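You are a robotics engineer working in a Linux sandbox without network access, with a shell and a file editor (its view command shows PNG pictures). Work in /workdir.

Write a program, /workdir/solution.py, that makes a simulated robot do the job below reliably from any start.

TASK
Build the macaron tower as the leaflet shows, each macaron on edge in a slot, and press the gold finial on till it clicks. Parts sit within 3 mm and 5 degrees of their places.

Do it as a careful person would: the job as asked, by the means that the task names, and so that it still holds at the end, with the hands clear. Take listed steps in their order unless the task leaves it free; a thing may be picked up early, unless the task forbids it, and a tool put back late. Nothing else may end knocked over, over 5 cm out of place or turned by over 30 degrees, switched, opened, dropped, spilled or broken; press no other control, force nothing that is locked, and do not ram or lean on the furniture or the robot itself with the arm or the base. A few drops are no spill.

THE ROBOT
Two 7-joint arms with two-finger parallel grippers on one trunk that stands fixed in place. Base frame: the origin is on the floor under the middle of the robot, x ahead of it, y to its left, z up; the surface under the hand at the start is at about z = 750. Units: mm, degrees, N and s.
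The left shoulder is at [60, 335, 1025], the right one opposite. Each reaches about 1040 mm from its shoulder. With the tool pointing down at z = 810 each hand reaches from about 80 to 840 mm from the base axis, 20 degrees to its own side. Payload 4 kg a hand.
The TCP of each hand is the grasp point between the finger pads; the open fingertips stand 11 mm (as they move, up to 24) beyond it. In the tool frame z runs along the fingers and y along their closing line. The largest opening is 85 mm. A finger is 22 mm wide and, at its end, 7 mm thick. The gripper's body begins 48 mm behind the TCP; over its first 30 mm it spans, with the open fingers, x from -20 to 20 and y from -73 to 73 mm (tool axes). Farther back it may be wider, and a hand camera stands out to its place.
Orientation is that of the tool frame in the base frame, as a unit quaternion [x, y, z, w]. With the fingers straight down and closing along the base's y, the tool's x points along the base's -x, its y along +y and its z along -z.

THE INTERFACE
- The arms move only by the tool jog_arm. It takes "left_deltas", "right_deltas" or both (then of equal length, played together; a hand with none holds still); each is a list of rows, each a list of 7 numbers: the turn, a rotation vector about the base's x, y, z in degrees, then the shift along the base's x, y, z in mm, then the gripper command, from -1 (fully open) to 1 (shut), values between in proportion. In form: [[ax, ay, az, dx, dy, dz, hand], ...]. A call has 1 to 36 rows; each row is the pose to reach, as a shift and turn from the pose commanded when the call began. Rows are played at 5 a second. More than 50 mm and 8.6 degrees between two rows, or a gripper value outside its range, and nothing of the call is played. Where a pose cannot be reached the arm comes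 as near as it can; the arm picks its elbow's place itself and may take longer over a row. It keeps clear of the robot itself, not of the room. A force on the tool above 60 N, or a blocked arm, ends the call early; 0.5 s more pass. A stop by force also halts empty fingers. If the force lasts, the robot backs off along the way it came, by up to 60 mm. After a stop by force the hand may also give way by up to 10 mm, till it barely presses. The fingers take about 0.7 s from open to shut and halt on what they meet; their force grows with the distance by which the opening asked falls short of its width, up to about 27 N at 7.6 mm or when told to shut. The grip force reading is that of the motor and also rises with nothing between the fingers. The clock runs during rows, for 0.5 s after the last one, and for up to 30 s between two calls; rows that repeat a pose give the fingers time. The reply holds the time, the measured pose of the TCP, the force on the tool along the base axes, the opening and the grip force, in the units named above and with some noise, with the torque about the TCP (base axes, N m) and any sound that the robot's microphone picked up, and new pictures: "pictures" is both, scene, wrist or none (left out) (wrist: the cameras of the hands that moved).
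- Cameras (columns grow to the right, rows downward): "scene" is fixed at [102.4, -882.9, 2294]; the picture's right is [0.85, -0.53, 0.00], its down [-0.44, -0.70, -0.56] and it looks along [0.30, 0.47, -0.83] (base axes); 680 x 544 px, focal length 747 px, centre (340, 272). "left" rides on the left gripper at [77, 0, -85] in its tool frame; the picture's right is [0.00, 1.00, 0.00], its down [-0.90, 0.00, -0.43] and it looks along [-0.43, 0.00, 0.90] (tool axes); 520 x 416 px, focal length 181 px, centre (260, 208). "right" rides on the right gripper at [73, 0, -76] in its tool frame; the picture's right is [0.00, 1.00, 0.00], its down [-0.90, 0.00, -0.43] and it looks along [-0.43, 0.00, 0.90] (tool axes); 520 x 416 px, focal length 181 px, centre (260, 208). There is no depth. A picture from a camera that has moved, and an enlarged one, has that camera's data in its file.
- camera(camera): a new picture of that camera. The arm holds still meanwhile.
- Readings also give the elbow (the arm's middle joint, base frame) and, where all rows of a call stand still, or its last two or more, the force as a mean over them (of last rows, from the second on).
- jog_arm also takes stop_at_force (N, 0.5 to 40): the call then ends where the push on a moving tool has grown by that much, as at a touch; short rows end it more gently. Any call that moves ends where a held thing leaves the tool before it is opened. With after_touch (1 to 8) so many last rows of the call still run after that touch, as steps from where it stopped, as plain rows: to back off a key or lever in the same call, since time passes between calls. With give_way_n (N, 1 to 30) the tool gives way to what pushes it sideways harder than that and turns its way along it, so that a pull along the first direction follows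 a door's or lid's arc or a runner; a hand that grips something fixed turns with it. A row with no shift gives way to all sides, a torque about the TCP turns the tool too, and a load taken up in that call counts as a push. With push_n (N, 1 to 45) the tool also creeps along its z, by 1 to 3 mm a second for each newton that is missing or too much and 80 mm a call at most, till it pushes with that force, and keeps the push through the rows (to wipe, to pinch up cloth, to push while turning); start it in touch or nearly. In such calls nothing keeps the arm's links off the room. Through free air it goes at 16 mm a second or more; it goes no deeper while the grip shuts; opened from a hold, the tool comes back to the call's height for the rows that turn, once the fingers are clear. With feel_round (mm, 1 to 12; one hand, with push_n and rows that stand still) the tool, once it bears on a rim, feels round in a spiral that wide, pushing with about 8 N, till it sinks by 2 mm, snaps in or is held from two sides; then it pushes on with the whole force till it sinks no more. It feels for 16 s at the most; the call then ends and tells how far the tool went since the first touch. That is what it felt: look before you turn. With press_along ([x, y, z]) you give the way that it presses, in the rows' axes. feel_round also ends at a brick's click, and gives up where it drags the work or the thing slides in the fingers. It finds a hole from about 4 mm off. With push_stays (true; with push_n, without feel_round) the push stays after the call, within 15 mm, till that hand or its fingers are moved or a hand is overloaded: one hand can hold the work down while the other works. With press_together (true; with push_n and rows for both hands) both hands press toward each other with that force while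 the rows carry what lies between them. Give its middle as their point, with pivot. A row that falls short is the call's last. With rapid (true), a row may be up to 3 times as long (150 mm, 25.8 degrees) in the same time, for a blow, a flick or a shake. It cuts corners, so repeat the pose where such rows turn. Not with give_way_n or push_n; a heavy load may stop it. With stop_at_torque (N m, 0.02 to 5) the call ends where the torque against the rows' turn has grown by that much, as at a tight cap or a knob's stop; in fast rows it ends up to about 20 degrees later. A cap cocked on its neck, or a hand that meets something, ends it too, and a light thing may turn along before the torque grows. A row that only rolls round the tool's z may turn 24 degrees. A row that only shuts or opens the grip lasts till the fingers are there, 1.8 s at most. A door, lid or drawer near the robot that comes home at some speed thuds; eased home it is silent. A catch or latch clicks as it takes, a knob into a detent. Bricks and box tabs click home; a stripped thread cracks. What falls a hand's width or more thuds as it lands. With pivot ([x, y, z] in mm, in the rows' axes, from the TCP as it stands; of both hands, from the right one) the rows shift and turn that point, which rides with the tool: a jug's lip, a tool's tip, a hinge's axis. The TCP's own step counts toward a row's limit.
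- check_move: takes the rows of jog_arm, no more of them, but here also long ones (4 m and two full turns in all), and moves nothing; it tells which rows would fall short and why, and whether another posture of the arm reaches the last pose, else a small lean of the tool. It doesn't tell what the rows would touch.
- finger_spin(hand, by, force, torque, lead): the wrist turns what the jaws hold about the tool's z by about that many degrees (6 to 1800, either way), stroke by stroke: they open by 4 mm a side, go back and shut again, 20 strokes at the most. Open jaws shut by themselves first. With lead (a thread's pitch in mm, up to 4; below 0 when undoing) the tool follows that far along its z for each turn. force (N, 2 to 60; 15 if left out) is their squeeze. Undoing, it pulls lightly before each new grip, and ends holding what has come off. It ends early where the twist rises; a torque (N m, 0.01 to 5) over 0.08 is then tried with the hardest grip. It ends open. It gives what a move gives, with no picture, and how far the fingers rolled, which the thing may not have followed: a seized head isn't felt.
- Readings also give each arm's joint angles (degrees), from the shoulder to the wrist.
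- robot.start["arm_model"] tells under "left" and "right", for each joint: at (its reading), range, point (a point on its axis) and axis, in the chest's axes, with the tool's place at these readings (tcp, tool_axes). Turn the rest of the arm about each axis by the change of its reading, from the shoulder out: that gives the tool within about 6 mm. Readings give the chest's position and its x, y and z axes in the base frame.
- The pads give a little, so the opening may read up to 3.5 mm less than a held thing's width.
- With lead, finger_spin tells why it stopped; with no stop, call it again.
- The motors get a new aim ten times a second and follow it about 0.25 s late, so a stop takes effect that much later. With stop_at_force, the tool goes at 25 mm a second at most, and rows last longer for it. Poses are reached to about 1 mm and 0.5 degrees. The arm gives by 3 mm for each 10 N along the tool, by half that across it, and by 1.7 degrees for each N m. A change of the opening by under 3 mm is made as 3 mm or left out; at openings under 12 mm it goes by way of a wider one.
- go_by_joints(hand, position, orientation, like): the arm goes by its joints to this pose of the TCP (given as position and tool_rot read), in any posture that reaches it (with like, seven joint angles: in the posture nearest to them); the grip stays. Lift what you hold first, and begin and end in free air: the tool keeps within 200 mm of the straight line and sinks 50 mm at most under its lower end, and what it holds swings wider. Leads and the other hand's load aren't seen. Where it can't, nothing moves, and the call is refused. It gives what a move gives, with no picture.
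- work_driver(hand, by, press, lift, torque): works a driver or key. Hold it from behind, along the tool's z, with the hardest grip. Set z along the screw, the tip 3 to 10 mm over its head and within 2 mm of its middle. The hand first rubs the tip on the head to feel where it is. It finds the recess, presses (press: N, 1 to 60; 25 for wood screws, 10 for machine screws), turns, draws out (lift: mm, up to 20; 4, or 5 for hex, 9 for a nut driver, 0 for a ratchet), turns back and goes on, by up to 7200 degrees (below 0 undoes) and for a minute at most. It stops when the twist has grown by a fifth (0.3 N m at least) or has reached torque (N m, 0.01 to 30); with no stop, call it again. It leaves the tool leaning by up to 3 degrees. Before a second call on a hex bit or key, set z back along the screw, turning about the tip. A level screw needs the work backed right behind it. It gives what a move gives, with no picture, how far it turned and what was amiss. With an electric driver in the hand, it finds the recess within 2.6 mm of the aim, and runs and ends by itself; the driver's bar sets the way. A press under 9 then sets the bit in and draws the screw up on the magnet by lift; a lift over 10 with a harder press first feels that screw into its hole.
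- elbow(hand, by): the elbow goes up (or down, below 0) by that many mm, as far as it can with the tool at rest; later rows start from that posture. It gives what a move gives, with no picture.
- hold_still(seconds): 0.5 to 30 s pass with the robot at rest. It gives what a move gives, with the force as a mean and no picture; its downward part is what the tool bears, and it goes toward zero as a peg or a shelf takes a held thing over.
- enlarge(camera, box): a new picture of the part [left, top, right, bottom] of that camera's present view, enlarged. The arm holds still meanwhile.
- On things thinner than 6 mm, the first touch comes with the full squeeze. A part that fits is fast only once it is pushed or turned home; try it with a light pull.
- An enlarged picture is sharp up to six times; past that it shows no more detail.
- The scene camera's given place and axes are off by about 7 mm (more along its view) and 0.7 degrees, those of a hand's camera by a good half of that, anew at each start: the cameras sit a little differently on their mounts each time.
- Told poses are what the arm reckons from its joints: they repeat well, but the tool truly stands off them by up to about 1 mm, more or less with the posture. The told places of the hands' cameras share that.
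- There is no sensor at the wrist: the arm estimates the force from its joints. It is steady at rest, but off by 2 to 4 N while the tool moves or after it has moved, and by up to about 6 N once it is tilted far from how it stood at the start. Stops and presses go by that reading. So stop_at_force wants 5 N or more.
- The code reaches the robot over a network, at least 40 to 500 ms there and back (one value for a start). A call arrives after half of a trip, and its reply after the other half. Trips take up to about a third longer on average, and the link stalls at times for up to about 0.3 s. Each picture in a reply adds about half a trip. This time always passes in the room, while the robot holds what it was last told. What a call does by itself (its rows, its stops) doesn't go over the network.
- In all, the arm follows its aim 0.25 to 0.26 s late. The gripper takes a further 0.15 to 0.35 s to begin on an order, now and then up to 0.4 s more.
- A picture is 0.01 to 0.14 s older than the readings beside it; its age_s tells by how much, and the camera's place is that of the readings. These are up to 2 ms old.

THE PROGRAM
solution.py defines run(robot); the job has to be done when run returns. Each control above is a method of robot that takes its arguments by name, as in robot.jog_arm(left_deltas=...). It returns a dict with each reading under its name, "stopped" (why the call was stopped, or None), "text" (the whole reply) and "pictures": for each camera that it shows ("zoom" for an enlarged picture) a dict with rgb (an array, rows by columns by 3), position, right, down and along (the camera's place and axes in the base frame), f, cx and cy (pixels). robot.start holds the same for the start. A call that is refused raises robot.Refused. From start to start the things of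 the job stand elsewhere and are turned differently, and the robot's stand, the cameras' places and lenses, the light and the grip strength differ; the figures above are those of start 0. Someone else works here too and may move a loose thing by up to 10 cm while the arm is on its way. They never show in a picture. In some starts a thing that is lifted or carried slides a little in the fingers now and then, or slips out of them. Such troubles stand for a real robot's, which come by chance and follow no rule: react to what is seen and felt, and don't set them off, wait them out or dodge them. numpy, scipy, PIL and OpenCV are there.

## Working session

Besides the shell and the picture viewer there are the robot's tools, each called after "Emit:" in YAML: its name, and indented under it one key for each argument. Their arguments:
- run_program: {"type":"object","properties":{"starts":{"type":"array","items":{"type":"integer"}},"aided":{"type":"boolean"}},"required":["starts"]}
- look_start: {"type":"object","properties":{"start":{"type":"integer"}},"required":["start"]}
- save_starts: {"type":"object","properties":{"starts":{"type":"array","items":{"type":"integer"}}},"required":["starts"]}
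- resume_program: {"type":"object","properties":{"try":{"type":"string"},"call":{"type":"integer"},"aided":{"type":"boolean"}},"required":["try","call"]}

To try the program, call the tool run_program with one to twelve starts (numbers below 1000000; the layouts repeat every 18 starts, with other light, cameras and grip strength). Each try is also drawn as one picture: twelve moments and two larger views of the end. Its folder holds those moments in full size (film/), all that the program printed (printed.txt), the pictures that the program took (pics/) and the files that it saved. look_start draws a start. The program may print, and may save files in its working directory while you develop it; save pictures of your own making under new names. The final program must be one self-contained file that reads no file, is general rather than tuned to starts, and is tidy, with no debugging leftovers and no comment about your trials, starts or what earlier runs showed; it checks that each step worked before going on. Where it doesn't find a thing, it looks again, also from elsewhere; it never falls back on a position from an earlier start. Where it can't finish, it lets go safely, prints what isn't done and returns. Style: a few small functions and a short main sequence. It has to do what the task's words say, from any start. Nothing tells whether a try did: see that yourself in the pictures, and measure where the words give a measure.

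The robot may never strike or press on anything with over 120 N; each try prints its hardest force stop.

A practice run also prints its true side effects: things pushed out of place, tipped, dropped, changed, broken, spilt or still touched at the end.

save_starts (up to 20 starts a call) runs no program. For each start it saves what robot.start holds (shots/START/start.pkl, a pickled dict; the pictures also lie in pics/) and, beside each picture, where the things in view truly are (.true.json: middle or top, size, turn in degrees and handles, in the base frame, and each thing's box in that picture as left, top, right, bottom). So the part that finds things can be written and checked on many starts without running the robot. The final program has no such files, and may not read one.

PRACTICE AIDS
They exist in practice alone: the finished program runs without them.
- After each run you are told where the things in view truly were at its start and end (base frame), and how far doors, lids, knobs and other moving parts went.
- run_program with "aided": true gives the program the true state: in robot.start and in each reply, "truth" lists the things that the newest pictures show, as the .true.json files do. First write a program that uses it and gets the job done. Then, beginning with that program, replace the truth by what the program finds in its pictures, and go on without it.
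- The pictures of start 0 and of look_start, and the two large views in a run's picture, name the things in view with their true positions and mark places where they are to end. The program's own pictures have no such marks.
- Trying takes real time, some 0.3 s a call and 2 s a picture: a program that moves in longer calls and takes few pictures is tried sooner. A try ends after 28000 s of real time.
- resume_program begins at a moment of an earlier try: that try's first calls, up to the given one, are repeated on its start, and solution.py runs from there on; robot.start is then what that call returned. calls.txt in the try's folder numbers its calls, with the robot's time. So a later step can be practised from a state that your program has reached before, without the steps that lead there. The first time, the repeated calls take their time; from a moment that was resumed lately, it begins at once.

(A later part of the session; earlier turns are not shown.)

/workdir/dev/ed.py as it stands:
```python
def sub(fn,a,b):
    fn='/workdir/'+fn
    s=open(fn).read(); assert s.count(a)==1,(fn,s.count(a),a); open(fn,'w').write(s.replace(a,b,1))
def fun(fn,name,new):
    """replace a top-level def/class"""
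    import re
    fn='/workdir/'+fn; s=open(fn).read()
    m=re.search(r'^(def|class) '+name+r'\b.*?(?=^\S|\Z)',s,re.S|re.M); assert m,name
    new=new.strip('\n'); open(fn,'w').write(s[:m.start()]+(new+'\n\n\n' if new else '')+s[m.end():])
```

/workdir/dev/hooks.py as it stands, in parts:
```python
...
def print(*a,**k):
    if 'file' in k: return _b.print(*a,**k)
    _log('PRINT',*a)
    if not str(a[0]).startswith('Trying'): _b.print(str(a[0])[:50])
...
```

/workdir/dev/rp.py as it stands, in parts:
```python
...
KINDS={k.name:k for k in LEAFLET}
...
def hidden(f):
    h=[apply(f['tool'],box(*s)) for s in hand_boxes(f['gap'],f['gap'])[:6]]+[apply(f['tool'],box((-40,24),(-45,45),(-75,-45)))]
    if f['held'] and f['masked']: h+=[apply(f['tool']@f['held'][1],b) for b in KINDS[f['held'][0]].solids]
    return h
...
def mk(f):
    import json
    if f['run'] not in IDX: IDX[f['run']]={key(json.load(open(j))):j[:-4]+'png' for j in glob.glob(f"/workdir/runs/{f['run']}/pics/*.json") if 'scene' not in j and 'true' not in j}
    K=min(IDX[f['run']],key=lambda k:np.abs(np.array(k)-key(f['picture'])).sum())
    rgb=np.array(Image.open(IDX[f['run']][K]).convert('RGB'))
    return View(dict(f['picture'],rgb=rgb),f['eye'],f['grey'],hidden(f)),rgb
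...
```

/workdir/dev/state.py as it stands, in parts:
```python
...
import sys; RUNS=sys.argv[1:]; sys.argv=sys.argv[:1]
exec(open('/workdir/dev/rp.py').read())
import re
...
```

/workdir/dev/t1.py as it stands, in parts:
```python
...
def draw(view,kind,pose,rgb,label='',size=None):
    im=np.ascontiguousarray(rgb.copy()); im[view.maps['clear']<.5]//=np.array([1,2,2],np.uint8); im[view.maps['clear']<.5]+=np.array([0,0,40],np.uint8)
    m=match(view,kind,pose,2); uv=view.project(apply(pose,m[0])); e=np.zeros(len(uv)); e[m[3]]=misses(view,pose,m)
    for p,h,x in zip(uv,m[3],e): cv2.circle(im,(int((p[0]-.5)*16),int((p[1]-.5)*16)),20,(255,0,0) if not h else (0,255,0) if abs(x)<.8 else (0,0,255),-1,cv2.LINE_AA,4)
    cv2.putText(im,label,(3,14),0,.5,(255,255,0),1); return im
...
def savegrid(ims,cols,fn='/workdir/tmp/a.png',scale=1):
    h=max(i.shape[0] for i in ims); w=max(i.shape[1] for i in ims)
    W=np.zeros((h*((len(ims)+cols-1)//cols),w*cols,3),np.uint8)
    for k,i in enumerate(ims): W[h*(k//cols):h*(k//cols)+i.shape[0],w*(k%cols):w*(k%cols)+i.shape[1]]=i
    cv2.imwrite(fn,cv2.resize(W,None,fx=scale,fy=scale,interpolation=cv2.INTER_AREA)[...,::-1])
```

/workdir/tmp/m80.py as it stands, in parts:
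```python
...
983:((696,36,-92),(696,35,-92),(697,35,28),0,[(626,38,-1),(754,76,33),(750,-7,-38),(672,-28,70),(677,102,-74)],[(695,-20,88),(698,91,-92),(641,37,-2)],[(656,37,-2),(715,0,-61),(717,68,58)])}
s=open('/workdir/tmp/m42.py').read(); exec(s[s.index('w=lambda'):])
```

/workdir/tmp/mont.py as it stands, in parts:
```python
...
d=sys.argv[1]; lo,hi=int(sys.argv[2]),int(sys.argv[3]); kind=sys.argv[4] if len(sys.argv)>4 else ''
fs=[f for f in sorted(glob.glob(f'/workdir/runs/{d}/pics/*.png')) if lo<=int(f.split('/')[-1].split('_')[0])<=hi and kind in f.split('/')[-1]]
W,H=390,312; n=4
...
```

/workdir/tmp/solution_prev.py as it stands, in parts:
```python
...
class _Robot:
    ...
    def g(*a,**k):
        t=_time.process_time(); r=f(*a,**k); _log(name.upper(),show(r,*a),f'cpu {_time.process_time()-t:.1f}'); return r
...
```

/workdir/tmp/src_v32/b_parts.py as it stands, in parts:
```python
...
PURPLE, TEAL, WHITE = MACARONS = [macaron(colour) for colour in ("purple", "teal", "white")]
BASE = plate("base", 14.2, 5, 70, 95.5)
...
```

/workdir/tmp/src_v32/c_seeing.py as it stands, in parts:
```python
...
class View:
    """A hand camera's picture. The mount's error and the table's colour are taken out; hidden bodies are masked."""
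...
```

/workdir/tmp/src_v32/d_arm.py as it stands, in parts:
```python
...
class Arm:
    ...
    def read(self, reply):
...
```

```bash
cd /workdir && cat src/d_arm.py src/e_plan.py
```

```text
# ---------------------------------------------------------------- the arms

IDLE, GENTLE = .4, 1.1  # grip forces: the most that empty fingers read, and enough to hold a macaron
STRAIGHT = 12  # a wrist that is bent less than this is about to flip over, or has
PARKED = 370, 370, TABLE + 330  # where the left hand waits; the right one opposite


def pointing(position, heading, lean=0):
    """A tool pose that points down, then leans toward its camera, which lies toward the heading."""
    return shift(np.asarray(position, float)) @ turn(Z, heading) @ turn(Y, -np.asarray(lean)) @ turn(X, 180)


def seen_end_on(kind, ways, angle=25):
    """Whether, at these tool poses in its frame, the camera looks too nearly along a gold part to tell its tilt."""
    return (kind.colour == "gold") & (abs(ways[..., 2, :3] @ unit(np.array([-77, 0, 100]))) > np.cos(np.radians(angle)))


class Arm:
    def __init__(self, robot, side):
        self.robot, self.side = robot, side
        self.mirror = np.array([1, 1 if side == "left" else -1, 1])
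        self.model, self.chest = robot.start["arm_model"][side], np.array(robot.start["chest position"])
        root, shoulder, _, elbow, _, wrist, _ = np.array(self.model["point"])
        self.shoulder = np.r_[root[:2], shoulder[2]] + self.chest
        self.links = np.linalg.norm([elbow - shoulder, wrist - elbow, self.model["tcp"] - wrist], axis=1)
        self.eye, self.grey = np.eye(4), None  # the camera's error on its mount, and the table's colour in it
        self.held = None  # a part, with its pose in the tool frame
        self.in_doubt = False  # the held finial has swung round its ball too far to be measured
        self.balked = []  # grasp poses that the hand could not get to
        self.opening, self.clicked = 85, False
        self.read(robot.start)

    def read(self, reply):
        axes = Rotation.from_quat(reply[f"{self.side}_tool_rot"]).as_matrix()
        self.pose = frame(axes, reply[f"{self.side}_position"])
        self.gap, self.squeeze = reply[f"{self.side}_finger_gap"], reply[f"{self.side}_grip_force"]
        self.angles = np.array(reply[f"{self.side}_joint angles"])
        self.swivel, self.bend = self.angles[[2, 5]]  # zero with the elbow straight up, and with a straight wrist
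        self.stopped = reply.get("stopped") or ""
        self.clicked |= any(sound in str(reply.get("heard")) for sound in ("click", "snap"))

    def is_at(self, pose, tolerance=3):
        return np.linalg.norm(offset(self.pose, pose)) < tolerance

    def wrist(self, poses):
        return poses[..., :3, 3] - self.links[2] * poses[..., :3, 2]

    def joints(self, poses):
        """The joint angles for these tool poses with the elbow straight up, away from the wall."""
        upper, fore, _ = self.links
        _, closing, tool = np.moveaxis(poses[..., :3, :3] * self.mirror[:, None] * self.mirror, -1, 0)
        span = (self.wrist(poses) - self.shoulder) * self.mirror
        reach, ahead = np.linalg.norm(span, axis=-1, keepdims=True), unit(span)
        cosine = np.clip((upper ** 2 + reach ** 2 - fore ** 2) / (2 * upper * reach), -.9999, .9999)
        hinge = unit(np.cross(Z, ahead))
        arm = cosine * ahead + np.sqrt(1 - cosine ** 2) * np.cross(ahead, hinge)
        forearm = unit(span - upper * arm)
        knuckle = unit(np.cross(forearm, tool))
        return np.stack([twist(hinge, Y, Z), twist(Z, arm, hinge), 0 * reach[..., 0], twist(arm, forearm, hinge),
                         twist(hinge, knuckle, forearm), twist(forearm, tool, knuckle),
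                         twist(knuckle, -closing, tool)], -1)

    def pose_at(self, joints):
        pose = frame(np.transpose(self.model["tool_axes"]), self.model["tcp"])
        for point, axis, by in list(zip(self.model["point"], self.model["axis"], joints - self.model["at"]))[::-1]:
            pose = shift(point) @ turn(axis, by) @ shift(-np.array(point)) @ pose
        return shift(self.chest) @ pose

    def strain(self, poses):
        """How near these poses bring the arm to its limits: under 1 at ease, infinite beyond them."""
        used = abs(self.joints(poses) - [0, 45, 0, 80, 0, 64, 0]) / [70, 55, 1, 56, 140, 46, 160]
        wrist, tcp = self.wrist(poses) * self.mirror, poses[..., :3, 3] * self.mirror
        inboard = wrist[..., 1] < (450 if self.side == "left" else 620)
        to_other_hand = np.linalg.norm((np.stack([wrist, tcp]) * [1, -1, 1] - PARKED)[..., :2], axis=-1).min(0)
        allowed = (used.max(-1) < 1) & inboard & (to_other_hand > 190)
        return np.where(allowed, np.sum(used ** 6, -1) + .1 * np.sum(used ** 2, -1), np.inf)

    def within_reach(self, pose):
        """The pose, drawn toward the shoulder if the arm would be stretched."""
        span = self.wrist(pose) - self.shoulder
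        excess = np.hypot(*span[:2]) - np.sqrt(max((sum(self.links[:2]) - 28) ** 2 - span[2] ** 2, 0))
        return shift(-max(excess, 0) * unit(span * [1, 1, 0])) @ pose

    def jog(self, pose, step=30, **options):
        """Goes straight to the pose; tells whether a touch that was asked for ended the move."""
        way = offset(self.pose, pose)
        count = int(min(34, 1 + max(np.linalg.norm(way[:3]) / step, np.linalg.norm(way[3:]) / 6)))
        return self.play([share * way for share in [*np.arange(1, count + 1) / count, 1]], **options)

    def play(self, nudges, **options):
        rows = np.array([[*by[3:], *by[:3], 1 - 2 * self.opening / 85] for by in nudges])
        return self.order(self.robot.jog_arm, **{f"{self.side}_deltas": rows.tolist()}, **options)

    def order(self, control, **arguments):
        """Calls a control and watches over the held part; tells whether a touch that was asked for ended the call."""
        self.read(control(**arguments))
        slipped = "left the tool" in self.stopped
        if self.held and (slipped or self.squeeze < IDLE):
            self.squeeze = self.mean_squeeze()
            self.check_grip()
        if self.stopped and (self.held if slipped else "stop_at_force" not in arguments):
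            raise Trouble(self.stopped)
        return bool(self.stopped)

    def raise_elbow(self):
        if abs(self.swivel) > 12 and self.bend > STRAIGHT:
            self.order(self.robot.elbow, hand=self.side, by=100)

    def unflip(self):
        """Bends a wrist that has flipped over back through its straight position; the TCP stays where it is."""
        for _ in range(8):
            if self.bend < STRAIGHT:
                self.jog(frame(self.pose_at(self.angles + [0, 0, 0, 0, 0, 12, 0])[:3, :3], self.pose[:3, 3]))

    def carry(self, pose):
        """Goes straight to the pose, in stages: in one long turn the elbow would swing out to the wall.
        Tells whether it got there: it gives up before the wrist flips over, and backs out where the arm stalls."""
        start, way = self.pose, offset(self.pose, pose)
        stages = 1 + int(np.linalg.norm(way[3:]) / 30)
        for stage in range(1, stages + 1):
            before, after = self.pose, nudged(start, way * stage / stages)
            if self.bend < STRAIGHT:
                return False
            self.jog(after)
            if not self.is_at(after, 10):
                self.jog(before)
                return False
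            self.raise_elbow()
        return True

    def rise(self, height):
        if self.pose[2, 3] < height - 3:
            self.jog(self.within_reach(raised(self.pose, height)))

    def swing(self, pose, splits=2):
        """Goes to the pose by the joints; where that is refused, in shorter stages."""
        joints = self.joints(pose)
        try:
            self.order(self.robot.go_by_joints, hand=self.side, position=pose[:3, 3].tolist(), like=joints.tolist(),
                       orientation=Rotation.from_matrix(pose[:3, :3]).as_quat().tolist())
        except self.robot.Refused:
            if splits:
                halfway = self.pose_at((self.joints(self.pose) + joints) / 2)
                self.swing(self.within_reach(raised(halfway, pose[2, 3])), splits - 1)
                self.swing(pose, splits - 1)
            else:
                self.jog(pose)

    def travel(self, pose, height):
        """Goes to the pose from above, crossing the table no lower than this height."""
        self.rise(height)
        if self.bend < 0:
            self.unflip()
        self.swing(self.within_reach(raised(pose, height)))
        if not self.is_at(pose):
            self.jog(pose)

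    def stay(self, rows, **options):
        self.play(np.zeros((rows, 6)), **options)

    def fingers(self, opening):
        self.opening = opening
        self.stay(2)

    def mean_squeeze(self):
        return np.mean([self.robot.hold_still(seconds=.5)[f"{self.side}_grip_force"] for _ in range(4)])

    def grip(self, kind, width):
        """Shuts on a part; tells whether it is between the fingers. The jaws would crush a macaron that is over
        a millimetre wider than asked, so they come at it again and again until they only just hold it."""
        if kind not in MACARONS:
            self.fingers(width - 9)
            return self.squeeze > 5 and abs(self.gap - width) < 4.5
        opening = width - .7
        for _ in range(16):
            self.fingers(opening + 3.5)
            self.fingers(opening)
            too_tight = self.stopped or self.squeeze > 6
            if not too_tight and self.mean_squeeze() > GENTLE:
                return True
            opening += .4 if too_tight else -.2
        return False

    def check_grip(self):
        """Makes sure that the held part is still there and measures how it sits; tells whether much as before."""
        kind, before, share = self.held.kind, self.held.pose, 0
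        pose, measurable = self.pose @ before, not seen_end_on(kind, inverse(before))
        if measurable:
            self.look()
            view = self.look_at(Part(kind, pose), masked=False)
            found, share = fit([view], kind, pose, BY_THE_PEG if kind.slots else IN_HAND, self.pose)
            slide = offset(pose @ shift(kind.grip * Z), found @ shift(kind.grip * Z))
            better = share > max(agreement([view], kind, pose) + .05, .4)
            if better and (kind is not COLUMN or np.linalg.norm(slide) > 3):
                self.held.pose = inverse(self.pose) @ found
        if self.squeeze < IDLE and (share < .5 or kind not in MACARONS):
            self.held = None
            raise Trouble(f"the {kind.name} slipped out of the fingers")
        self.in_doubt = kind is FINIAL and measurable and share < .5
        return np.linalg.norm(offset(before, self.held.pose)[3:]) < 10

    def view(self, picture, masked=True):
        hidden = [apply(self.pose, box(*sides)) for sides in hand_boxes(self.gap, self.gap)[:6]]
        hidden.append(apply(self.pose, box((-40, 24), (-45, 45), (-75, -45))))
        if self.held and masked:
            hidden += [apply(self.pose, body) for body in self.held.bodies()]
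        return View(picture, self.eye, self.grey, hidden)

    def look(self):
        self.picture = self.robot.camera(camera=self.side)["pictures"][self.side]
        return self.view(self.picture)

    def look_at(self, part, masked=True):
        """An enlarged view of the place of a part; look() comes first."""
        wide, size = self.view(self.picture), np.array(self.picture["rgb"].shape[1::-1])
        pixels, margin = wide.project(np.vstack(part.bodies())), 20 * wide.focal / wide.depth(part.pose[:3, 3])
        low, high = np.clip([pixels.min(0) - margin, pixels.max(0) + margin], 0, size)
        half = size / 2 * np.clip(max((high - low) / size), 1 / 6, .98)
        middle = np.clip((low + high) / 2, half, size - half)
        corners = [int(round(value)) for value in (*middle - half, *middle + half)]
        return self.view(self.robot.enlarge(camera=self.side, box=corners)["pictures"]["zoom"], masked)


# ---------------------------------------------------------------- planning

SLACK = 14  # how much wider than a part the fingers open
DEEPEST = 10  # how far at most they reach past its grip point
INLAND = 450, -430, TABLE  # what falls nearer to the robot than this, or farther right, may roll off the table


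class Relief:
    """The height of everything on the table, to the millimetre. The base comes first among the parts.
    The wall is taken to stand just left of them all, and the leaflet to lean away from just behind them."""
    CORNER = np.array([100, -900])

    def __init__(self, parts, racks, rack_slots):
        self.heights = np.full((1200, 1800), TABLE, np.float32)
        bodies = [body for part in parts for body in part.bodies()]
        behind, self.wall = self.cells(np.array([bodies[0][:, 0].max(), max(np.vstack(bodies)[:, 1].max() + 20, 515)]))
        for slot in rack_slots + [part.pose @ slot for part in parts for slot in slot_frames(part.kind)]:
            bodies += [apply(slot, box(*sides, 7)) for sides in SLOT_WALLS]
        layers = [(top, body[body[:, 2] > top - 2.1]) for body in bodies + racks
                  for top in np.arange(body[:, 2].max(), body[:, 2].min() - .1, -2)]
        for top, points in sorted(layers, key=lambda layer: layer[0]):
            cv2.fillConvexPoly(self.heights, cv2.convexHull(self.cells(points)[:, ::-1].copy()), top)
        self.heights = cv2.dilate(self.heights, cv2.getStructuringElement(cv2.MORPH_ELLIPSE, (5, 5)))
        rows = np.arange(len(self.heights), dtype=np.float32)[:, None]
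        foot = np.maximum(maximum_filter(np.max(rows * (self.heights > TABLE), 0), 200), behind) + 20
        self.heights = np.maximum(self.heights, TABLE + 1.7 * (rows - foot))
        self.heights[:, self.wall:] = 2000

    def cells(self, points):
        return np.int32(np.clip(np.rint(points[..., :2] - self.CORNER), 0, np.array(self.heights.shape) - 1))

    def widen(self, margin):
        self.heights[:, :self.wall] = cv2.dilate(self.heights[:, :self.wall], np.ones((2 * margin + 1,) * 2))

    def headroom(self, poses, width, load=()):
        """How far the hand, opening from this width, could sink from each pose before it or its load touches."""
        boxes = zip(hand_boxes(width + 10, width + SLACK), [4, 4, 8, 8, 16, 16, 22, 18, 36])
        hand = np.vstack([*(box(*sides, spacing) for sides, spacing in boxes), *load])
        points = hand @ np.swapaxes(poses[..., :3, :3], -1, -2) + poses[..., None, :3, 3]
        return np.min(points[..., 2] - self.heights[tuple(np.moveaxis(self.cells(points), -1, 0))], -1)

    def free_spots(self, radius):
        """A few clear spots, the one first that is nearest to where both hands work with ease."""
        spots = box((400, 700), (-420, 420), (TABLE, TABLE), 10)
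        room = cv2.distanceTransform(np.uint8(self.heights < TABLE + 1), cv2.DIST_L2, 3)[tuple(self.cells(spots).T)]
        costs = np.linalg.norm(spots[:, :2] - [450, 0], axis=1) + 20 * np.maximum(radius - room, 0)
        for _ in range(4):
            spot = spots[costs.argmin()]
            costs[np.linalg.norm(spots - spot, axis=1) < 100] = np.inf
            yield spot


@dataclass
class Plan:
    cost: float
    arm: Arm = None
    part: Part = None
    grasp: np.ndarray = None  # the tool in the part's frame
    width: float = 0
    seat: np.ndarray = None  # where on the top plate the part goes, unless to the table first


def grasps(part, cramped):
    """Ways to take a part, the better sort first: tool poses in its frame (fingertips at its axis), and the width.
    A cramped gold part may also be taken by its foot, and with one finger higher than the other."""
    kind, spins = part.kind, turn(Z, np.arange(0, 360, 5))
    all_round = (spins[::2, None] @ turn(Y, np.arange(0, 360, 5))).reshape(-1, 4, 4)
    across, by_the_foot = (all_round, kind.grip, kind.width), (all_round, 11, COLUMN.width)
    endwise = np.r_[spins @ turn(X, 90), spins @ turn(X, -90)], 0 if kind in MACARONS else kind.length / 2, kind.length
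    sorts = [endwise, across] if kind in MACARONS else [across] if kind.slots else [across, endwise]
    for turns, middle, width in sorts + [by_the_foot] * cramped:
        rise = (part.pose @ turns)[:, 2]
        slope = .6 if kind.slots or cramped else min(abs(rise[:, 1]).min() + .06, .6)  # of the closing line, at most
        usable = (abs(rise[:, 1]) < slope) & (rise[:, 2] < -.45)
        yield shift(middle * Z) @ turns[usable] @ shift(-finger_tip(width) * Z), width


def effort(arm, tools):
    """The strain of working at these poses and of backing away from them, plus a dislike for leaning."""
    lean = np.degrees(np.arccos(np.clip(-tools[..., 2, 2], -1, 1)))
    steepest = np.where(tools[..., 2, 3] > TABLE + 90, 42, 65)  # a hand that leans far judges the tower's pegs badly
    strain = arm.strain(tools) + .3 * arm.strain(shift(60 * Z) @ tools)
    return strain + np.where(lean < steepest, (lean / 65) ** 2, np.inf)


def depth_left(relief, tools, width):
    """How much farther along its axis the open hand could go."""
    return (relief.headroom(tools, width) - 1.5) / np.maximum(-tools[..., 2, 2], .5)


def close_to(pose, poses):
    """Which of the poses lie within 20 mm and about 30 degrees of this one."""
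    apart = inverse(pose) @ poses
    return (np.linalg.norm(apart[:, :3, 3], axis=1) < 20) & (np.trace(apart[:, :3, :3], axis1=1, axis2=2) > 2.7)


def plan_move(arm, part, goals, relief, concession):
    """The best grasp with which this arm can take the part and put it into one of the goal poses.
    The concession is how much shallower than usual the grip on a gold part may be."""
    concession *= part.kind.colour == "gold"
    least = -2 if part.kind in MACARONS else 5.5 - concession
    for rank, (ways, width) in enumerate(grasps(part, cramped=concession > 0)):
        for tool in arm.balked:
            ways = ways[~close_to(tool, part.pose @ ways)]
        costs = effort(arm, part.pose @ ways) + 6 * rank + 2 * seen_end_on(part.kind, ways, 31)
        ways, costs = ways[np.isfinite(costs)], costs[np.isfinite(costs)]
        depths = np.minimum(depth_left(relief, part.pose @ ways, width), DEEPEST)
        ways, costs, depths = ways[depths > least], costs[depths > least], depths[depths > least]
        costs = costs[:, None] + effort(arm, goals @ ways[:, None]) + .15 * (DEEPEST - depths[:, None])
        order = np.argsort(costs, axis=None)[:min(np.isfinite(costs).sum(), 3000)]
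        for first in range(0, len(order), 250):
            way, goal = np.unravel_index(order[first:first + 250], costs.shape)
            releases = shift(part.kind.drop * Z) @ goals[goal] @ ways[way]
            depth = np.minimum(depths[way], depth_left(relief, releases, width))
            total = np.where(depth > least, costs[way, goal] + .15 * (depths[way] - depth), np.inf)
            best = total.argmin()
            if np.isfinite(total[best]):
                return Plan(total[best], arm, part, ways[way[best]] @ shift(depth[best] * Z), width)
    return Plan(np.inf)


def passable(arm, stops, relief):
    """Whether the arm can carry its part straight from stop to stop, well above everything."""
    load = [*arm.held.bodies(), box((-60, 60), (-60, 60), (-360, -200), 30)]  # the wrist counts too
    legs = zip(stops, stops[1:])
    way = np.array([nudged(a, share * offset(a, b)) for a, b in legs for share in np.linspace(0, 1, 30)])
    return np.isfinite(arm.strain(way)).all() and relief.headroom(way, arm.gap, load).min() > 20


def plan_carry(arm, pose, relief, ceiling):
    """Stops by which the arm carries its part toward the pose straight and low, where a slip does least harm.
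    Near the table's edge it moves inward before it rises."""
    relief.widen(20)
    inward = np.maximum(np.minimum(INLAND, pose[:3, 3]) - arm.pose[:3, 3], 0)
    retreats = shift(np.outer([1, .7, .4], inward)) @ arm.pose
    first = next((stop for stop in retreats if passable(arm, [arm.pose, stop], relief)), arm.pose)
    for height in np.arange(TABLE + 110, ceiling, 15):
        start, end = raised(first, height), raised(pose, height)
        halfway = arm.pose_at((arm.joints(start) + arm.joints(end)) / 2)  # the wrist may have to turn the long way
        for stops in [start, end], [start, frame(halfway[:3, :3], (start + end)[:3, 3] / 2), end]:
            if passable(arm, stops, relief):
                return [first, *stops, pose]
    return [first]


def plan_delivery(arm, goals, relief):
    """The index of the goal pose that this arm best gives the part it holds, or None."""
    tools = goals @ inverse(arm.held.pose)
    costs = effort(arm, tools)
    shortfall = np.maximum(-relief.headroom(tools, arm.gap), 0)
    costs = np.where(shortfall < arm.held.kind.drop + 2, costs + .5 * shortfall, np.inf)
    return costs.argmin() if np.isfinite(costs.min()) else None
```

```bash
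cd /workdir && cat > tmp/bias.py <<'E'
import numpy as np
np.set_printoptions(precision=2,suppress=True)
def load(f):
    s=open(f).read(); g={}
    exec(s[:s.index('s=open(') if 's=open(' in s else s.index('w=lambda')],g); return g['R']
R=load('tmp/m80.py'); R2={k:(v[0],v[1],v[2],0,*v[4:]) for k,v in load('tmp/m42.py').items()}
w=lambda a,m:(a+m/2)%m-m/2
for name,R in (('080',R),('042',R2)):
    print(name)
    print('large-base',np.mean([np.subtract(v[1][:2],v[0][:2]) for v in R.values()],0),'small-large',np.mean([np.subtract(v[2][:2],v[1][:2]) for v in R.values()],0))
    for i,n,r in((0,5,70),(1,4,54),(2,3,40)):
        D=[]
        for v in R.values():
            pl=v[i]
            for x,y,t in v[4+i]:
                y0=pl[2]-90;k=round(w(np.degrees(np.arctan2(y-pl[1],x-pl[0]))-y0,360)/(360/n)); an=np.radians(y0+k*360/n)
                d=np.array([x-pl[0]-r*np.cos(an),y-pl[1]-r*np.sin(an)]);D.append([*d,d@[np.cos(an),np.sin(an)],d@[-np.sin(an),np.cos(an)]])
        D=np.array(D);print(i,len(D),'mean x y rad tan',D.mean(0),'std',D.std(0))
E
python3 tmp/bias.py; ls runs | grep -E '^07[89]' | head -30; ls runs/079_* | head -12
```

```text
080
large-base [ 0.25 -0.08] small-large [0.75 0.33]
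0 50 mean x y rad tan [-0.04  0.13 -0.26 -0.21] std [0.84 0.92 0.96 0.74]
1 40 mean x y rad tan [ 0.28 -0.04 -0.19  0.06] std [0.9  0.94 1.13 0.67]
2 34 mean x y rad tan [-0.09 -0.13 -0.06  0.02] std [0.87 0.87 1.12 0.53]
042
large-base [ 0.5  -0.33] small-large [0.67 0.08]
0 51 mean x y rad tan [-0.06  0.04 -0.38  0.13] std [0.88 1.08 1.17 0.65]
1 41 mean x y rad tan [-0.15  0.05 -0.23  0.01] std [1.02 1.08 1.29 0.71]
2 35 mean x y rad tan [-0.15  0.27 -0.18  0.05] std [0.88 1.05 1.26 0.59]
078_start918
079_start936
079_start938
079_start939
079_start940
079_start943
079_start944
079_start946
079_start947
079_start949
079_start950
079_start953
079_start954
runs/079_start936:
calls.txt
film
film.png
fits.pkl
log.txt
pics
printed.txt
solution.py

runs/079_start938:
calls.txt
```

```bash
cd /workdir && grep -n -E 'SEAT|LOWER|FIT check|CHOOSE' runs/079_start936/log.txt | grep -A7 -E 'CHOOSE (column|large|small|finial)' | cut -c1-220 | head -70
```

```text
278:456s #338 CHOOSE column right cost 0.22 seat True mid 40 at [ 519.6 -397.5  776. ] lean 0 camz -0.00 head -5 width 26 depth 10.0 cpu 0.3
288:473s #348 LOWER short 0.6 off [-0.1 -0.1  0.6  0.   0.4 -0.2] cpu 0.0
291:477s #352 FIT check_grip 0.92 52 d [-0.9  0.1  1.   0.2  1.8  0. ] column [ 518.8 -397.6  820.2] tilt 1.9 az -179 | err [-1.2 -0.6 -0.8] tyaw -154.0 ttilt 0
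297:484s #357 FIT check_tower 0.79 165 d [-0.7  0.1  0.  -0.   0.   0. ] base [638.7 -13.9 773.7] tilt 0.1 az -77 yaw -170.3 | err [-0.3 -0.9  0.7] tyaw -80.0 ttilt 0 dyaw -0.3
298:484s #359 FIT check_grip 0.88 52 d [-1.5 -0.1  0.6 -0.1  1.8  0. ] column [599.6 -35.8 899.4] tilt 1.7 az -146 | err [-1.4 -0.8 -0.6] tyaw -119.0 ttilt 0
301:489s #363 FIT check_grip 0.86 56 d [-1.1 -0.1  1.2  0.1  2.2  0. ] column [637.8 -14.7 838.6] tilt 2.4 az -153 | err [-1.2 -1.7 -1.4] tyaw -119.0 ttilt 0
304:494s #365 LOWER short 0.3 off [ 0.2 -0.1  0.3  0.5  0.1 -0. ] cpu 0.0
308:499s #370 SEAT 0.92 49 column [638.3 -13.9 811. ] tilt 2.7 az 22 | err [-0.7 -0.9 -0. ] tyaw -118.0 ttilt 0
309:499s #370 CHOOSE large tier left cost 0.21 seat True mid 47 at [771.  252.5 786.9] lean 10 camz 0.17 head -20 width 15 depth 10.0 cpu 0.1
319:518s #380 LOWER short 0.4 off [-0.2  0.1  0.4 -0.1  0.2 -0.1] cpu 0.0
322:522s #384 FIT check_grip 0.87 129 d [-0.4  0.2  0.2  0.1  0.2  0.1] large tier [768.9 252.6 812.8] tilt 0.3 az -158 yaw -0.1 | err [ 0.9  0.6 -0.2] tyaw -90.0 ttilt 0 dyaw -0.1
328:529s #389 FIT check_tower 0.78 94 d [ 2.2  0.3 -0.1 -0.  -0.   0. ] base [640.9 -13.7 773.5] tilt 0.1 az -77 yaw -170.3 | err [ 1.9 -0.7  0.5] tyaw -80.0 ttilt 0 dyaw -0.3
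329:529s #391 FIT check_grip 0.84 128 d [ 0.   0.2 -0.5 -0.5 -0.2  0.3] large tier [489.3  14.1 893.2] tilt 0.6 az 57 yaw 9.5 | err [1.3 0.1 0.2] tyaw -80.0 ttilt 0 dyaw -0.5
332:535s #395 FIT check_grip 0.86 128 d [-0.2  0.1 -0.1  0.6  0.6 -0.2] large tier [640.5 -14.2 869.8] tilt 0.5 az -107 yaw 10.1 | err [ 1.5 -0.2 -0.2] tyaw -80.0 ttilt 0 dyaw 0.1
335:540s #397 LOWER short 0.7 off [ 0.  -0.3  0.7 -0.1 -0.1 -0.1] cpu 0.0
339:545s #402 SEAT 0.95 208 large tier [641.2 -14.1 841.9] tilt 0.4 az -108 yaw -170.2 | err [ 1.2 -0.1 -1.1] tyaw -80.0 ttilt 0 dyaw -0.2
--
480:764s #568 CHOOSE column left cost 0.40 seat True mid 39 at [437.3 233.2 776. ] lean 15 camz -0.26 head -5 width 26 depth 10.0 cpu 0.2
489:782s #577 LOWER short 0.3 off [ 0.1 -0.   0.3  0.1  0.2  0. ] cpu 0.0
492:786s #581 FIT check_grip 0.88 65 d [-1.1  0.1  1.3  0.1  2.8 -0. ] column [436.2 233.2 820.4] tilt 2.8 az 179 | err [ 1.2  0.2 -0.6] tyaw -133.0 ttilt 0
501:797s #589 FIT check_tower 0.85 172 d [ 1.7  0.4 -0.1 -0.   0.   0.1] large tier [641.4 -13.8 842.2] tilt 0.1 az -73 yaw -170.5 | err [1.4 0.2 0.2] tyaw -80.0 ttilt 0 dyaw -0.5
502:797s #591 FIT check_grip 0.71 62 d [-1.8  0.6  1.5 -0.2  2.4  0.1] column [639.2 -24.3 970.6] tilt 2.5 az -104 | err [ 1.2 -0.3 -0.4] tyaw -46.0 ttilt 0
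505:802s #595 FIT check_grip 0.63 63 d [-0.7  0.6  0.7 -0.3  1.8  0.1] column [641.8 -14.7 900.9] tilt 2.2 az -100 | err [ 0.8 -1.7 -1.1] tyaw -46.0 ttilt 2
508:807s #597 LOWER short 0.6 off [ 0.1  0.1  0.6 -0.2 -0.1  0.2] cpu 0.0
512:812s #602 SEAT 1.00 59 column [642.  -13.5 874.2] tilt 1.0 az -90 | err [2.  0.5 0.2] tyaw -46.0 ttilt 0
513:812s #602 CHOOSE small tier right cost 0.17 seat True mid 47 at [ 753.2 -339.7  786.3] lean 10 camz 0.17 head -30 width 15 depth 10.0 cpu 0.2
519:827s #608 CHOOSE small tier right cost 0.16 seat True mid 47 at [ 752.4 -338.9  786.3] lean 10 camz 0.17 head 24 width 15 depth 10.0 cpu 0.1
528:844s #617 LOWER short 0.0 off [-0.1  0.4  0.  -0.4 -0.1  0.1] cpu 0.0
531:848s #621 FIT check_grip 0.86 133 d [ 0.6 -0.1 -0.7  1.1  0.4  0.4] small tier [ 752.8 -339.2  813.9] tilt 1.2 az -79 yaw -46.3 | err [-1.2 -1.2 -0.1] tyaw -76.0 ttilt 0 dyaw -0.3
536:854s #625 FIT check_tower 0.87 144 d [-1.5 -0.3  0.   0.  -0.   0.6] large tier [639.9 -14.1 842.2] tilt 0.1 az -74 yaw -169.9 | err [-0.1 -0.1  0.2] tyaw -80.0 ttilt 0 dyaw 0.1
537:854s #627 FIT check_grip 0.88 132 d [ 0.4  0.   0.6 -0.5 -0.3  0.1] small tier [498.7 -63.4 956.8] tilt 0.3 az 67 yaw -50.4 | err [-0.3 -0.4 -0.2] tyaw -80.0 ttilt 1 dyaw -0.4
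540:860s #631 FIT check_grip 0.89 133 d [-0.1 -0.1 -0.8  0.3 -0.   0.1] small tier [638.8 -14.2 935.3] tilt 0.4 az -63 yaw -49.4 | err [-0.2 -1.2  0.3] tyaw -79.0 ttilt 1 dyaw -0.4
543:865s #633 LOWER short 0.5 off [ 0.6 -0.1  0.5 -0.1  0.  -0.2] cpu 0.0
547:870s #638 SEAT 0.96 196 small tier [640.3 -14.2 906.4] tilt 0.5 az -85 yaw -169.7 | err [-0.7 -0.2  0.4] tyaw -79.0 ttilt 0 dyaw -0.7
--
653:1032s #761 CHOOSE finial right cost 3.07 seat False mid 51 at [ 602.6 -434.5  765.5] lean 36 camz 0.59 head 16 width 31 depth 10.0 cpu 0.2
661:1048s #769 LOWER short 0.0 off [ 0.5 -0.   0.  -0.   0.4 -0.2] cpu 0.0
664:1052s #773 FIT check_grip 0.97 74 d [-0.3 -0.3 -0.2  0.3 -0.5 -0.4] finial [ 616.4 -430.8  810.2] tilt 85.6 az -164
671:1067s #778 FIT check_grip 0.86 74 d [-0.4  0.5 -0.3 -1.   0.3  1.2] finial [448.5  -5.3 839.7] tilt 1.3 az 37
674:1074s #780 LOWER short 1.4 off [ 0.2 -0.3  1.4  0.3  0.2 -0.1] cpu 0.0
677:1077s #782 CHOOSE finial right cost 0.50 seat True mid 56 at [448.4  -4.9 792.5] lean 5 camz 0.09 head 90 width 31 depth 10.0 cpu 0.4
686:1097s #791 LOWER short 0.0 off [ 0.3 -0.4  0.  -0.1  0.   0.2] cpu 0.0
693:1106s #797 SEAT 0.00 63 finial [640.2 -13.  940.7] tilt 0.2 az -80
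694:1106s #799 FIT check_tower 0.92 169 d [ 0.  -0.3 -0.   0.  -0.  -0.6] small tier [640.4 -14.2 906.1] tilt 0.2 az -85 yaw -169.1 | err [-0.6 -0.2  0.1] tyaw -79.0 ttilt 0 dyaw -0.1
695:1106s #800 SEAT 0.86 88 white macaron [601.7 -21.6 912.1] tilt 89.8 az 100 | err [-64.3  21.4   0.1] tyaw -49.0 ttilt 90
696:1106s #801 SEAT 0.90 87 white macaron [665.7 -43.1 911.7] tilt 91.5 az -138 | err [-0.3 -0.1 -0.3] tyaw -49.0 ttilt 90
697:1106s #802 SEAT 0.82 92 white macaron [652.2  22.9 912.1] tilt 89.5 az -19 | err [-0.8 -0.1  0.1] tyaw 71.0 ttilt 90
712:1152s #822 CHOOSE finial right cost 0.50 seat True mid 55 at [390.6 -67.4 792.5] lean 20 camz -0.34 head -9 width 31 depth 10.0 cpu 0.4
721:1169s #831 LOWER short 0.3 off [ 0.7 -0.   0.3  0.  -0.   0.3] cpu 0.0
724:1173s #835 FIT check_grip 0.96 75 d [ 0.1  0.3  0.  -0.4  0.5  0.2] finial [390.5 -67.4 823.8] tilt 0.7 az 126
733:1184s #843 FIT check_tower 0.74 169 d [ 0.1  0.6  0.   0.  -0.  -0.2] small tier [640.5 -13.7 906.2] tilt 0.2 az -89 yaw -169.3 | err [-0.5  0.3  0.2] tyaw -79.0 ttilt 0 dyaw -0.3
734:1184s #845 FIT check_grip 0.82 76 d [ 0.9  0.2 -0.7  0.1  0.2 -0. ] finial [ 637.4  -20.1 1021.6] tilt 0.4 az 134
737:1189s #849 FIT check_grip 0.84 80 d [ 0.2  0.1  0.1  0.2  0.5 -0.1] finial [640.9 -13.7 968.3] tilt 0.6 az 129
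740:1194s #851 LOWER short 2.4 off [ 0.2 -0.7  2.4  0.1  0.2  0.1] cpu 0.0
741:1194s #853 FIT check_grip 0.92 76 d [ 0.1 -0.1 -0.1  0.4 -0.1 -0.1] finial [640.9 -14.5 942.7] tilt 0.5 az -116
```

```bash
cd /workdir && tail -30 dev/hooks.py | cut -c1-260; ls -d runs/* | sed 's/_start.*//' | uniq -c | tail -30; for r in $(ls -d runs/0[5-7]*); do [ -f $r/fits.pkl ] && echo $r; done | sed 's/_start.*//' | uniq -c
```

```text
_init=Trouble.__init__
def _tinit(self,*a): _log('TROUBLE',*a); _init(self,*a)
Trouble.__init__=_tinit
_run=run
def run(robot):
    r=_Robot(robot)
    try: _run(r)
    except Exception: _log(_tb.format_exc()); _b.print('CRASH',_tb.format_exc()[-120:])
    finally: _pickle.dump(_S['fits'],open('fits.pkl','wb'))
import builtins as _b
def print(*a,**k):
    if 'file' in k: return _b.print(*a,**k)
    _log('PRINT',*a)
    if not str(a[0]).startswith('Trying'): _b.print(str(a[0])[:50])
_ms=Arm.mean_squeeze
def _ms2(self):
    r=_ms(self); _log('MEAN',round(r,2),_sys._getframe(1).f_code.co_name); return r
Arm.mean_squeeze=_ms2
_jog=Arm.jog
def _jog2(self,pose,*a,**k):
    r=_jog(self,pose,*a,**k); d=offset(self.pose,pose)
    if not r and np.linalg.norm(d)>6: _log('SHORT',_sys._getframe(1).f_code.co_name,_sys._getframe(2).f_code.co_name,_sys._getframe(3).f_code.co_name,d,self.angles)
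    return r
Arm.jog=_jog2
_carry=Arm.carry
def _carry2(self,pose):
    r=_carry(self,pose)
    if not r: _log('GAVEUP',self.angles)
    return r
Arm.carry=_carry2
     12 runs/052
     12 runs/053
      3 runs/054
      3 runs/055
     12 runs/056
      1 runs/057
     12 runs/058
      1 runs/059
      1 runs/060
      1 runs/061
     12 runs/062
      1 runs/063
      1 runs/064
      1 runs/065
      1 runs/066
      1 runs/067
     12 runs/068
      1 runs/069
      1 runs/070
      1 runs/071
     12 runs/072
     12 runs/073
      4 runs/074
      1 runs/075
      1 runs/076
      1 runs/077
      1 runs/078
     12 runs/079
     12 runs/080
     12 runs/081
      4 runs/051
      3 runs/054
      3 runs/055
     12 runs/062
      1 runs/063
      1 runs/064
      1 runs/065
      1 runs/066
      1 runs/067
     12 runs/068
      1 runs/069
      1 runs/070
      1 runs/071
      4 runs/074
      1 runs/075
      1 runs/076
      1 runs/077
      1 runs/078
     12 runs/079
```

```bash
cd /workdir && cat > tmp/bias2.py <<'E'
import numpy as np,pickle,glob,sys
np.set_printoptions(precision=2,suppress=True,linewidth=200)
rows={}
def add(k,v): rows.setdefault(k,[]).append(v)
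for d in sorted(sum([glob.glob(f'runs/{r}_*') for r in sys.argv[1:]],[])):
    try: F=pickle.load(open(d+'/fits.pkl','rb'))
    except Exception as e: continue
    last=None;lastgrip=None
    for f in F:
        if f['who']=='check_tower' and f['true']: last=f
        if f['who']=='check_grip' and f.get('true'): lastgrip=f
        if f['who']=='see' and tuple(f['spreads'])==(2,2,1,3,3,4) and f['true'] and last and f['share']>.6 and f['kind'] in('column','large tier','small tier') and lastgrip and lastgrip['kind']==f['kind'] and f['n']-lastgrip['n']<12:
            k=(f['kind'],last['kind'])
            t=np.array(f['true']['centre'][:2]); p=np.array(last['true']['centre'][:2])
            if np.linalg.norm(t-p)>6: continue
            add(k,np.r_[t-p,last['pose'][:2,3]-p,lastgrip['pose'][:2,3]-lastgrip['true']['centre'][:2],np.array(lastgrip['true']['centre'][:2])-p,f['pose'][:2,3]-t])
for k,v in rows.items():
    v=np.array(v); print(k,len(v)); print('   true off | plate est err | held est err | true held-plate above | seat est err'); print('  mean',v.mean(0)); print('  std ',v.std(0))
E
python3 tmp/bias2.py 051 054 055 062 068 074 079
```

```text
('column', 'base') 47
   true off | plate est err | held est err | true held-plate above | seat est err
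  mean [-0.02 -0.02  0.02  0.1   0.07  0.03 -0.13  0.09 -0.61  0.02]
  std  [0.44 0.48 0.82 0.84 0.81 1.04 0.84 1.07 1.39 1.26]
('large tier', 'base') 48
   true off | plate est err | held est err | true held-plate above | seat est err
  mean [ 0.31 -0.1   0.13  0.08 -0.02 -0.04  0.08  0.    0.19 -0.13]
  std  [0.58 0.59 0.66 0.96 0.69 0.81 0.67 0.71 0.71 0.9 ]
('column', 'large tier') 42
   true off | plate est err | held est err | true held-plate above | seat est err
  mean [ 0.17 -0.1   0.16  0.05  0.11  0.27  0.17 -0.12 -0.02  0.28]
  std  [0.65 0.57 0.68 0.87 0.6  1.1  1.04 1.   1.03 1.18]
('small tier', 'large tier') 42
   true off | plate est err | held est err | true held-plate above | seat est err
  mean [ 0.67  0.31  0.58  0.22  0.13 -0.09  0.43  0.    0.17 -0.19]
  std  [0.47 0.6  0.77 0.71 0.67 0.77 0.73 0.69 0.8  0.74]
```

```bash
cd /workdir && cat > tmp/bias3.py <<'E'
import numpy as np,pickle,glob,sys,re
np.set_printoptions(precision=2,suppress=True,linewidth=200)
rows={}
def add(k,v): rows.setdefault(k,[]).append(v)
for d in sorted(sum([glob.glob(f'runs/{r}_*') for r in sys.argv[1:]],[])):
    try: F=pickle.load(open(d+'/fits.pkl','rb'))
    except Exception as e: continue
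    L={int(m[1]):np.array(m[2].split(),float) for m in re.finditer(r'#(\d+) LOWER short \S+ off \[(.*?)\]',open(d+'/log.txt').read())}
    last=None;g=None
    for f in F:
        if f['who']=='check_tower' and f['true']: last=f
        if f['who']=='check_grip' and f.get('true'): g=f
        if f['who']=='see' and tuple(f['spreads'])==(2,2,1,3,3,4) and f['true'] and last and f['share']>.6 and f['kind']!='finial' and g and g['kind']==f['kind'] and f['n']-g['n']<12:
            k=(f['kind'],last['kind'])
            t=np.array(f['true']['centre'][:2]); p=np.array(last['true']['centre'][:2])
            if 'macaron' in f['kind']: continue
            if np.linalg.norm(t-p)>6: continue
            ax=g['tool'][:2,0]/np.linalg.norm(g['tool'][:2,0]); A=np.array([ax,[-ax[1],ax[0]]])
            off=L[max(n for n in L if n<f['n'])]
            add(k,np.r_[A@(t-p),A@(last['pose'][:2,3]-p),A@(g['pose'][:2,3]-g['true']['centre'][:2]),A@(np.array(g['true']['centre'][:2])-p),A@off[:2],A@(f['pose'][:2,3]-last['pose'][:2,3]),A@(g['pose'][:2,3]-last['pose'][:2,3]),ax[0],g['tool'][2,0],last['pose'][2,3]])
for k,v in rows.items():
    v=np.array(v); print(k,len(v)); print('         true off | plate est err | held est err | true above | lower off | seen off after | seen above | cos head, camz, z'); print('  mean',v.mean(0)); print('  std ',v.std(0))
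    print('  corr with true off (x)',[round(np.corrcoef(v[:,0],v[:,j])[0,1],2) for j in (2,4,6,8,10,12,15)],'(y)',[round(np.corrcoef(v[:,1],v[:,j])[0,1],2) for j in (3,5,7,9,11,13)])
E
python3 tmp/bias3.py 051 054 055 062 068 074 079
```

```text
('column', 'base') 47
         true off | plate est err | held est err | true above | lower off | seen off after | seen above | cos head, camz, z
  mean [ -0.09  -0.08   0.09  -0.14   0.35  -0.07  -0.16  -0.04   0.2    0.09  -0.43   0.     0.11   0.02   0.54  -0.15 764.05]
  std  [0.52 0.38 0.97 0.65 1.13 0.57 1.13 0.76 0.38 0.41 1.63 0.3  0.96 0.48 0.43 0.28 0.15]
  corr with true off (x) [np.float64(0.55), np.float64(0.21), np.float64(0.4), np.float64(-0.22), np.float64(0.18), np.float64(0.16), np.float64(0.22)] (y) [np.float64(0.28), np.float64(0.15), np.float64(0.31), np.float64(-0.0), np.float64(0.37), np.float64(0.3)]
('large tier', 'base') 48
         true off | plate est err | held est err | true above | lower off | seen off after | seen above | cos head, camz, z
  mean [  0.32   0.04   0.13   0.16   0.1    0.11  -0.03  -0.01   0.18  -0.     0.47  -0.11  -0.06  -0.06   0.71   0.27 764.01]
  std  [0.53 0.64 0.78 0.84 0.89 0.56 0.63 0.74 0.29 0.33 0.35 0.49 0.51 0.47 0.39 0.09 0.14]
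  corr with true off (x) [np.float64(0.03), np.float64(-0.33), np.float64(0.41), np.float64(0.37), np.float64(0.47), np.float64(-0.11), np.float64(-0.34)] (y) [np.float64(0.44), np.float64(0.08), np.float64(0.47), np.float64(0.39), np.float64(0.7), np.float64(0.07)]
('column', 'large tier') 42
         true off | plate est err | held est err | true above | lower off | seen off after | seen above | cos head, camz, z
  mean [ -0.05  -0.08   0.14  -0.31   0.53  -0.02  -0.06  -0.47   0.05   0.12   0.23   0.02   0.34  -0.17   0.39  -0.2  827.51]
  std  [0.6  0.65 0.84 0.64 1.05 0.53 1.01 0.95 0.37 0.34 1.14 0.3  0.89 0.53 0.44 0.27 0.16]
  corr with true off (x) [np.float64(0.41), np.float64(-0.01), np.float64(0.51), np.float64(0.14), np.float64(0.22), np.float64(0.17), np.float64(0.14)] (y) [np.float64(0.7), np.float64(0.06), np.float64(0.67), np.float64(-0.15), np.float64(0.55), np.float64(0.43)]
('small tier', 'large tier') 42
         true off | plate est err | held est err | true above | lower off | seen off after | seen above | cos head, camz, z
  mean [  0.76  -0.14   0.69  -0.19  -0.    -0.14   0.43  -0.29   0.19  -0.01   0.16  -0.25  -0.26  -0.23   0.72   0.28 827.4 ]
  std  [0.43 0.59 0.76 0.62 0.86 0.54 0.64 0.71 0.29 0.31 0.28 0.33 0.5  0.48 0.29 0.11 0.15]
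  corr with true off (x) [np.float64(0.09), np.float64(-0.2), np.float64(0.25), np.float64(0.28), np.float64(0.44), np.float64(-0.15), np.float64(0.19)] (y) [np.float64(0.42), np.float64(-0.0), np.float64(0.44), np.float64(0.21), np.float64(0.47), np.float64(0.1)]
```

```bash
cd /workdir && cat dev/rp.py; cat dev/yaw.py | head -40; cat tmp/ed.py; nproc
```

```text
exec(open('/workdir/dev/t1.py').read())
from PIL import Image
KINDS={k.name:k for k in LEAFLET}
def load(run): 
    F=pickle.load(open(f'/workdir/runs/{run}/fits.pkl','rb'))
    for f in F: f['run']=run
    return F
def hidden(f):
    h=[apply(f['tool'],box(*s)) for s in hand_boxes(f['gap'],f['gap'])[:6]]+[apply(f['tool'],box((-40,24),(-45,45),(-75,-45)))]
    if f['held'] and f['masked']: h+=[apply(f['tool']@f['held'][1],b) for b in KINDS[f['held'][0]].solids]
    return h
IDX={}
def key(c): return tuple(np.r_[c['position'],c['cx'],c['cy'],c['f']])
def mk(f):
    import json
    if f['run'] not in IDX: IDX[f['run']]={key(json.load(open(j))):j[:-4]+'png' for j in glob.glob(f"/workdir/runs/{f['run']}/pics/*.json") if 'scene' not in j and 'true' not in j}
    K=min(IDX[f['run']],key=lambda k:np.abs(np.array(k)-key(f['picture'])).sum())
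    rgb=np.array(Image.open(IDX[f['run']][K]).convert('RGB'))
    return View(dict(f['picture'],rgb=rgb),f['eye'],f['grey'],hidden(f)),rgb
def show(fs,cols=3,scale=1,refit=False,maps=None):
    ims=[]
    for f in fs:
        v,rgb=mk(f); k=KINDS[f['kind']]; T,s=fit([v],k,f['guess'],f['spreads'],f['axes']) if refit else (f['pose'],f['share'])
        ims.append(draw(v,k,T,rgb,f"{f['run'][4:]} #{f['n']} {f['who']} {s:.2f}"))
        if maps: ims.append(np.dstack([np.uint8(np.clip(v.maps[k.colour],0,1)*255)]*3))
    savegrid(ims,cols,scale=scale)
if __name__=='__main__' and len(sys.argv)>2:
    F=load(sys.argv[1]); show([f for f in F if f['who']!='wide' and str(f['n']) in sys.argv[2].split(',')],int(sys.argv[3]) if len(sys.argv)>3 else 3,maps=len(sys.argv)>4)
import glob,re,sys
for fn in sorted(sum([glob.glob(f'/workdir/runs/{a}*/log.txt') for a in sys.argv[1:]],[])):
    L=open(fn).read(); B=[float(m.group(1)) for m in re.finditer(r'FIT check_tower.*\] base .* yaw (\S+)',L)]
    if not B: continue
    s=fn.split('/')[3][1:].replace('_start',':')
    for nm,p in(('large',90),('small',120)):
        Y=[float(m.group(2)) for m in re.finditer(r'(FIT check_tower|SEAT) 0\.[6-9]\d.*\] '+nm+r' tier .* yaw (\S+)',L)]
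        Y=[round((y-B[-1]+p/2)%p-p/2) for y in Y]; s+=' '+nm[0]+':'+','.join(str(y) for i,y in enumerate(Y) if i==0 or y!=Y[i-1])
    print(s,end=' | ')
def sub(fn,a,b,n=1):
    s=open(fn).read(); assert s.count(a)>=1,(fn,a); assert n==0 or s.count(a)==n,(fn,a,s.count(a)); open(fn,'w').write(s.replace(a,b))
def between(fn,a,b,new):
    s=open(fn).read(); i=s.index(a); j=s.index(b,i); open(fn,'w').write(s[:i]+new+s[j:])
A='src/a_geometry.py'; B='src/b_parts.py'; C='src/c_seeing.py'; D='src/d_arm.py'; E='src/e_plan.py'; F='src/f_job.py'; H='dev/hooks.py'
2
```

```bash
cd /workdir && cat dev/t1.py | head -20; cat > tmp/rb.py <<'E'
import sys; A=sys.argv[1:]; sys.argv=sys.argv[:1]
exec(open('/workdir/dev/rp.py').read())
import os
np.set_printoptions(precision=2,suppress=True,linewidth=200)
out=[]
for d in sorted(sum([glob.glob(f'/workdir/runs/{r}_*') for r in A],[])):
    try: F=load(os.path.basename(d))
    except Exception: continue
    if not glob.glob(d+'/pics/*.png'): continue
    for f in F:
        if f['who']=='check_tower' and f['true'] and f['held'] and 'tier' in f['held'][0] and f['share']>.5:
            try: v,rgb=mk(f)
            except Exception as e: print(e); continue
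            out.append((f,rgb))
print(len(out)); pickle.dump(out,open('/workdir/tmp/tierviews.pkl','wb'))
ims=[]
for f,rgb in out[:8]:
    v=View(dict(f['picture'],rgb=rgb),f['eye'],f['grey'],hidden(f)); k=KINDS[f['kind']]
    k=replace(k,slots=[PURPLE if k is BASE else TEAL]*len(k.slots))
    ims.append(draw(v,k,f['pose'],rgb,f['run']))
savegrid(ims,4)
E
python3 tmp/rb.py 062 068 079; grep -n 'def savegrid' -A6 dev/*.py | head
```

```text
import sys,pickle,glob
import numpy as np, cv2
for f in sorted(glob.glob('/workdir/src/[a-c]_*.py')): exec(compile(open(f).read(),f,'exec'))
np.set_printoptions(suppress=True,precision=2,linewidth=200)
def draw(view,kind,pose,rgb,label='',size=None):
    im=np.ascontiguousarray(rgb.copy()); im[view.maps['clear']<.5]//=np.array([1,2,2],np.uint8); im[view.maps['clear']<.5]+=np.array([0,0,40],np.uint8)
    m=match(view,kind,pose,2); uv=view.project(apply(pose,m[0])); e=np.zeros(len(uv)); e[m[3]]=misses(view,pose,m)
    for p,h,x in zip(uv,m[3],e): cv2.circle(im,(int((p[0]-.5)*16),int((p[1]-.5)*16)),20,(255,0,0) if not h else (0,255,0) if abs(x)<.8 else (0,0,255),-1,cv2.LINE_AA,4)
    cv2.putText(im,label,(3,14),0,.5,(255,255,0),1); return im
import os
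if os.path.exists("/workdir/tmp/a.png"): os.remove("/workdir/tmp/a.png")
def savegrid(ims,cols,fn='/workdir/tmp/a.png',scale=1):
    h=max(i.shape[0] for i in ims); w=max(i.shape[1] for i in ims)
    W=np.zeros((h*((len(ims)+cols-1)//cols),w*cols,3),np.uint8)
    for k,i in enumerate(ims): W[h*(k//cols):h*(k//cols)+i.shape[0],w*(k%cols):w*(k%cols)+i.shape[1]]=i
    cv2.imwrite(fn,cv2.resize(W,None,fx=scale,fy=scale,interpolation=cv2.INTER_AREA)[...,::-1])
62
dev/geo1.py:18:def savegrid(ims,cols,fn):
dev/geo1.py-19-    h=max(i.shape[0] for i in ims); w=max(i.shape[1] for i in ims)
dev/geo1.py-20-    W=np.zeros((h*((len(ims)+cols-1)//cols),w*cols,3),np.uint8)
dev/geo1.py-21-    for k,i in enumerate(ims): W[h*(k//cols):h*(k//cols)+i.shape[0],w*(k%cols):w*(k%cols)+i.shape[1]]=i
dev/geo1.py-22-    cv2.imwrite(fn,W[...,::-1])
dev/geo1.py-23-if __name__=='__main__':
dev/geo1.py-24-    S=p[10:13].copy(); S[2]=754
--
dev/t1.py:12:def savegrid(ims,cols,fn='/workdir/tmp/a.png',scale=1):
dev/t1.py-13-    h=max(i.shape[0] for i in ims); w=max(i.shape[1] for i in ims)
```

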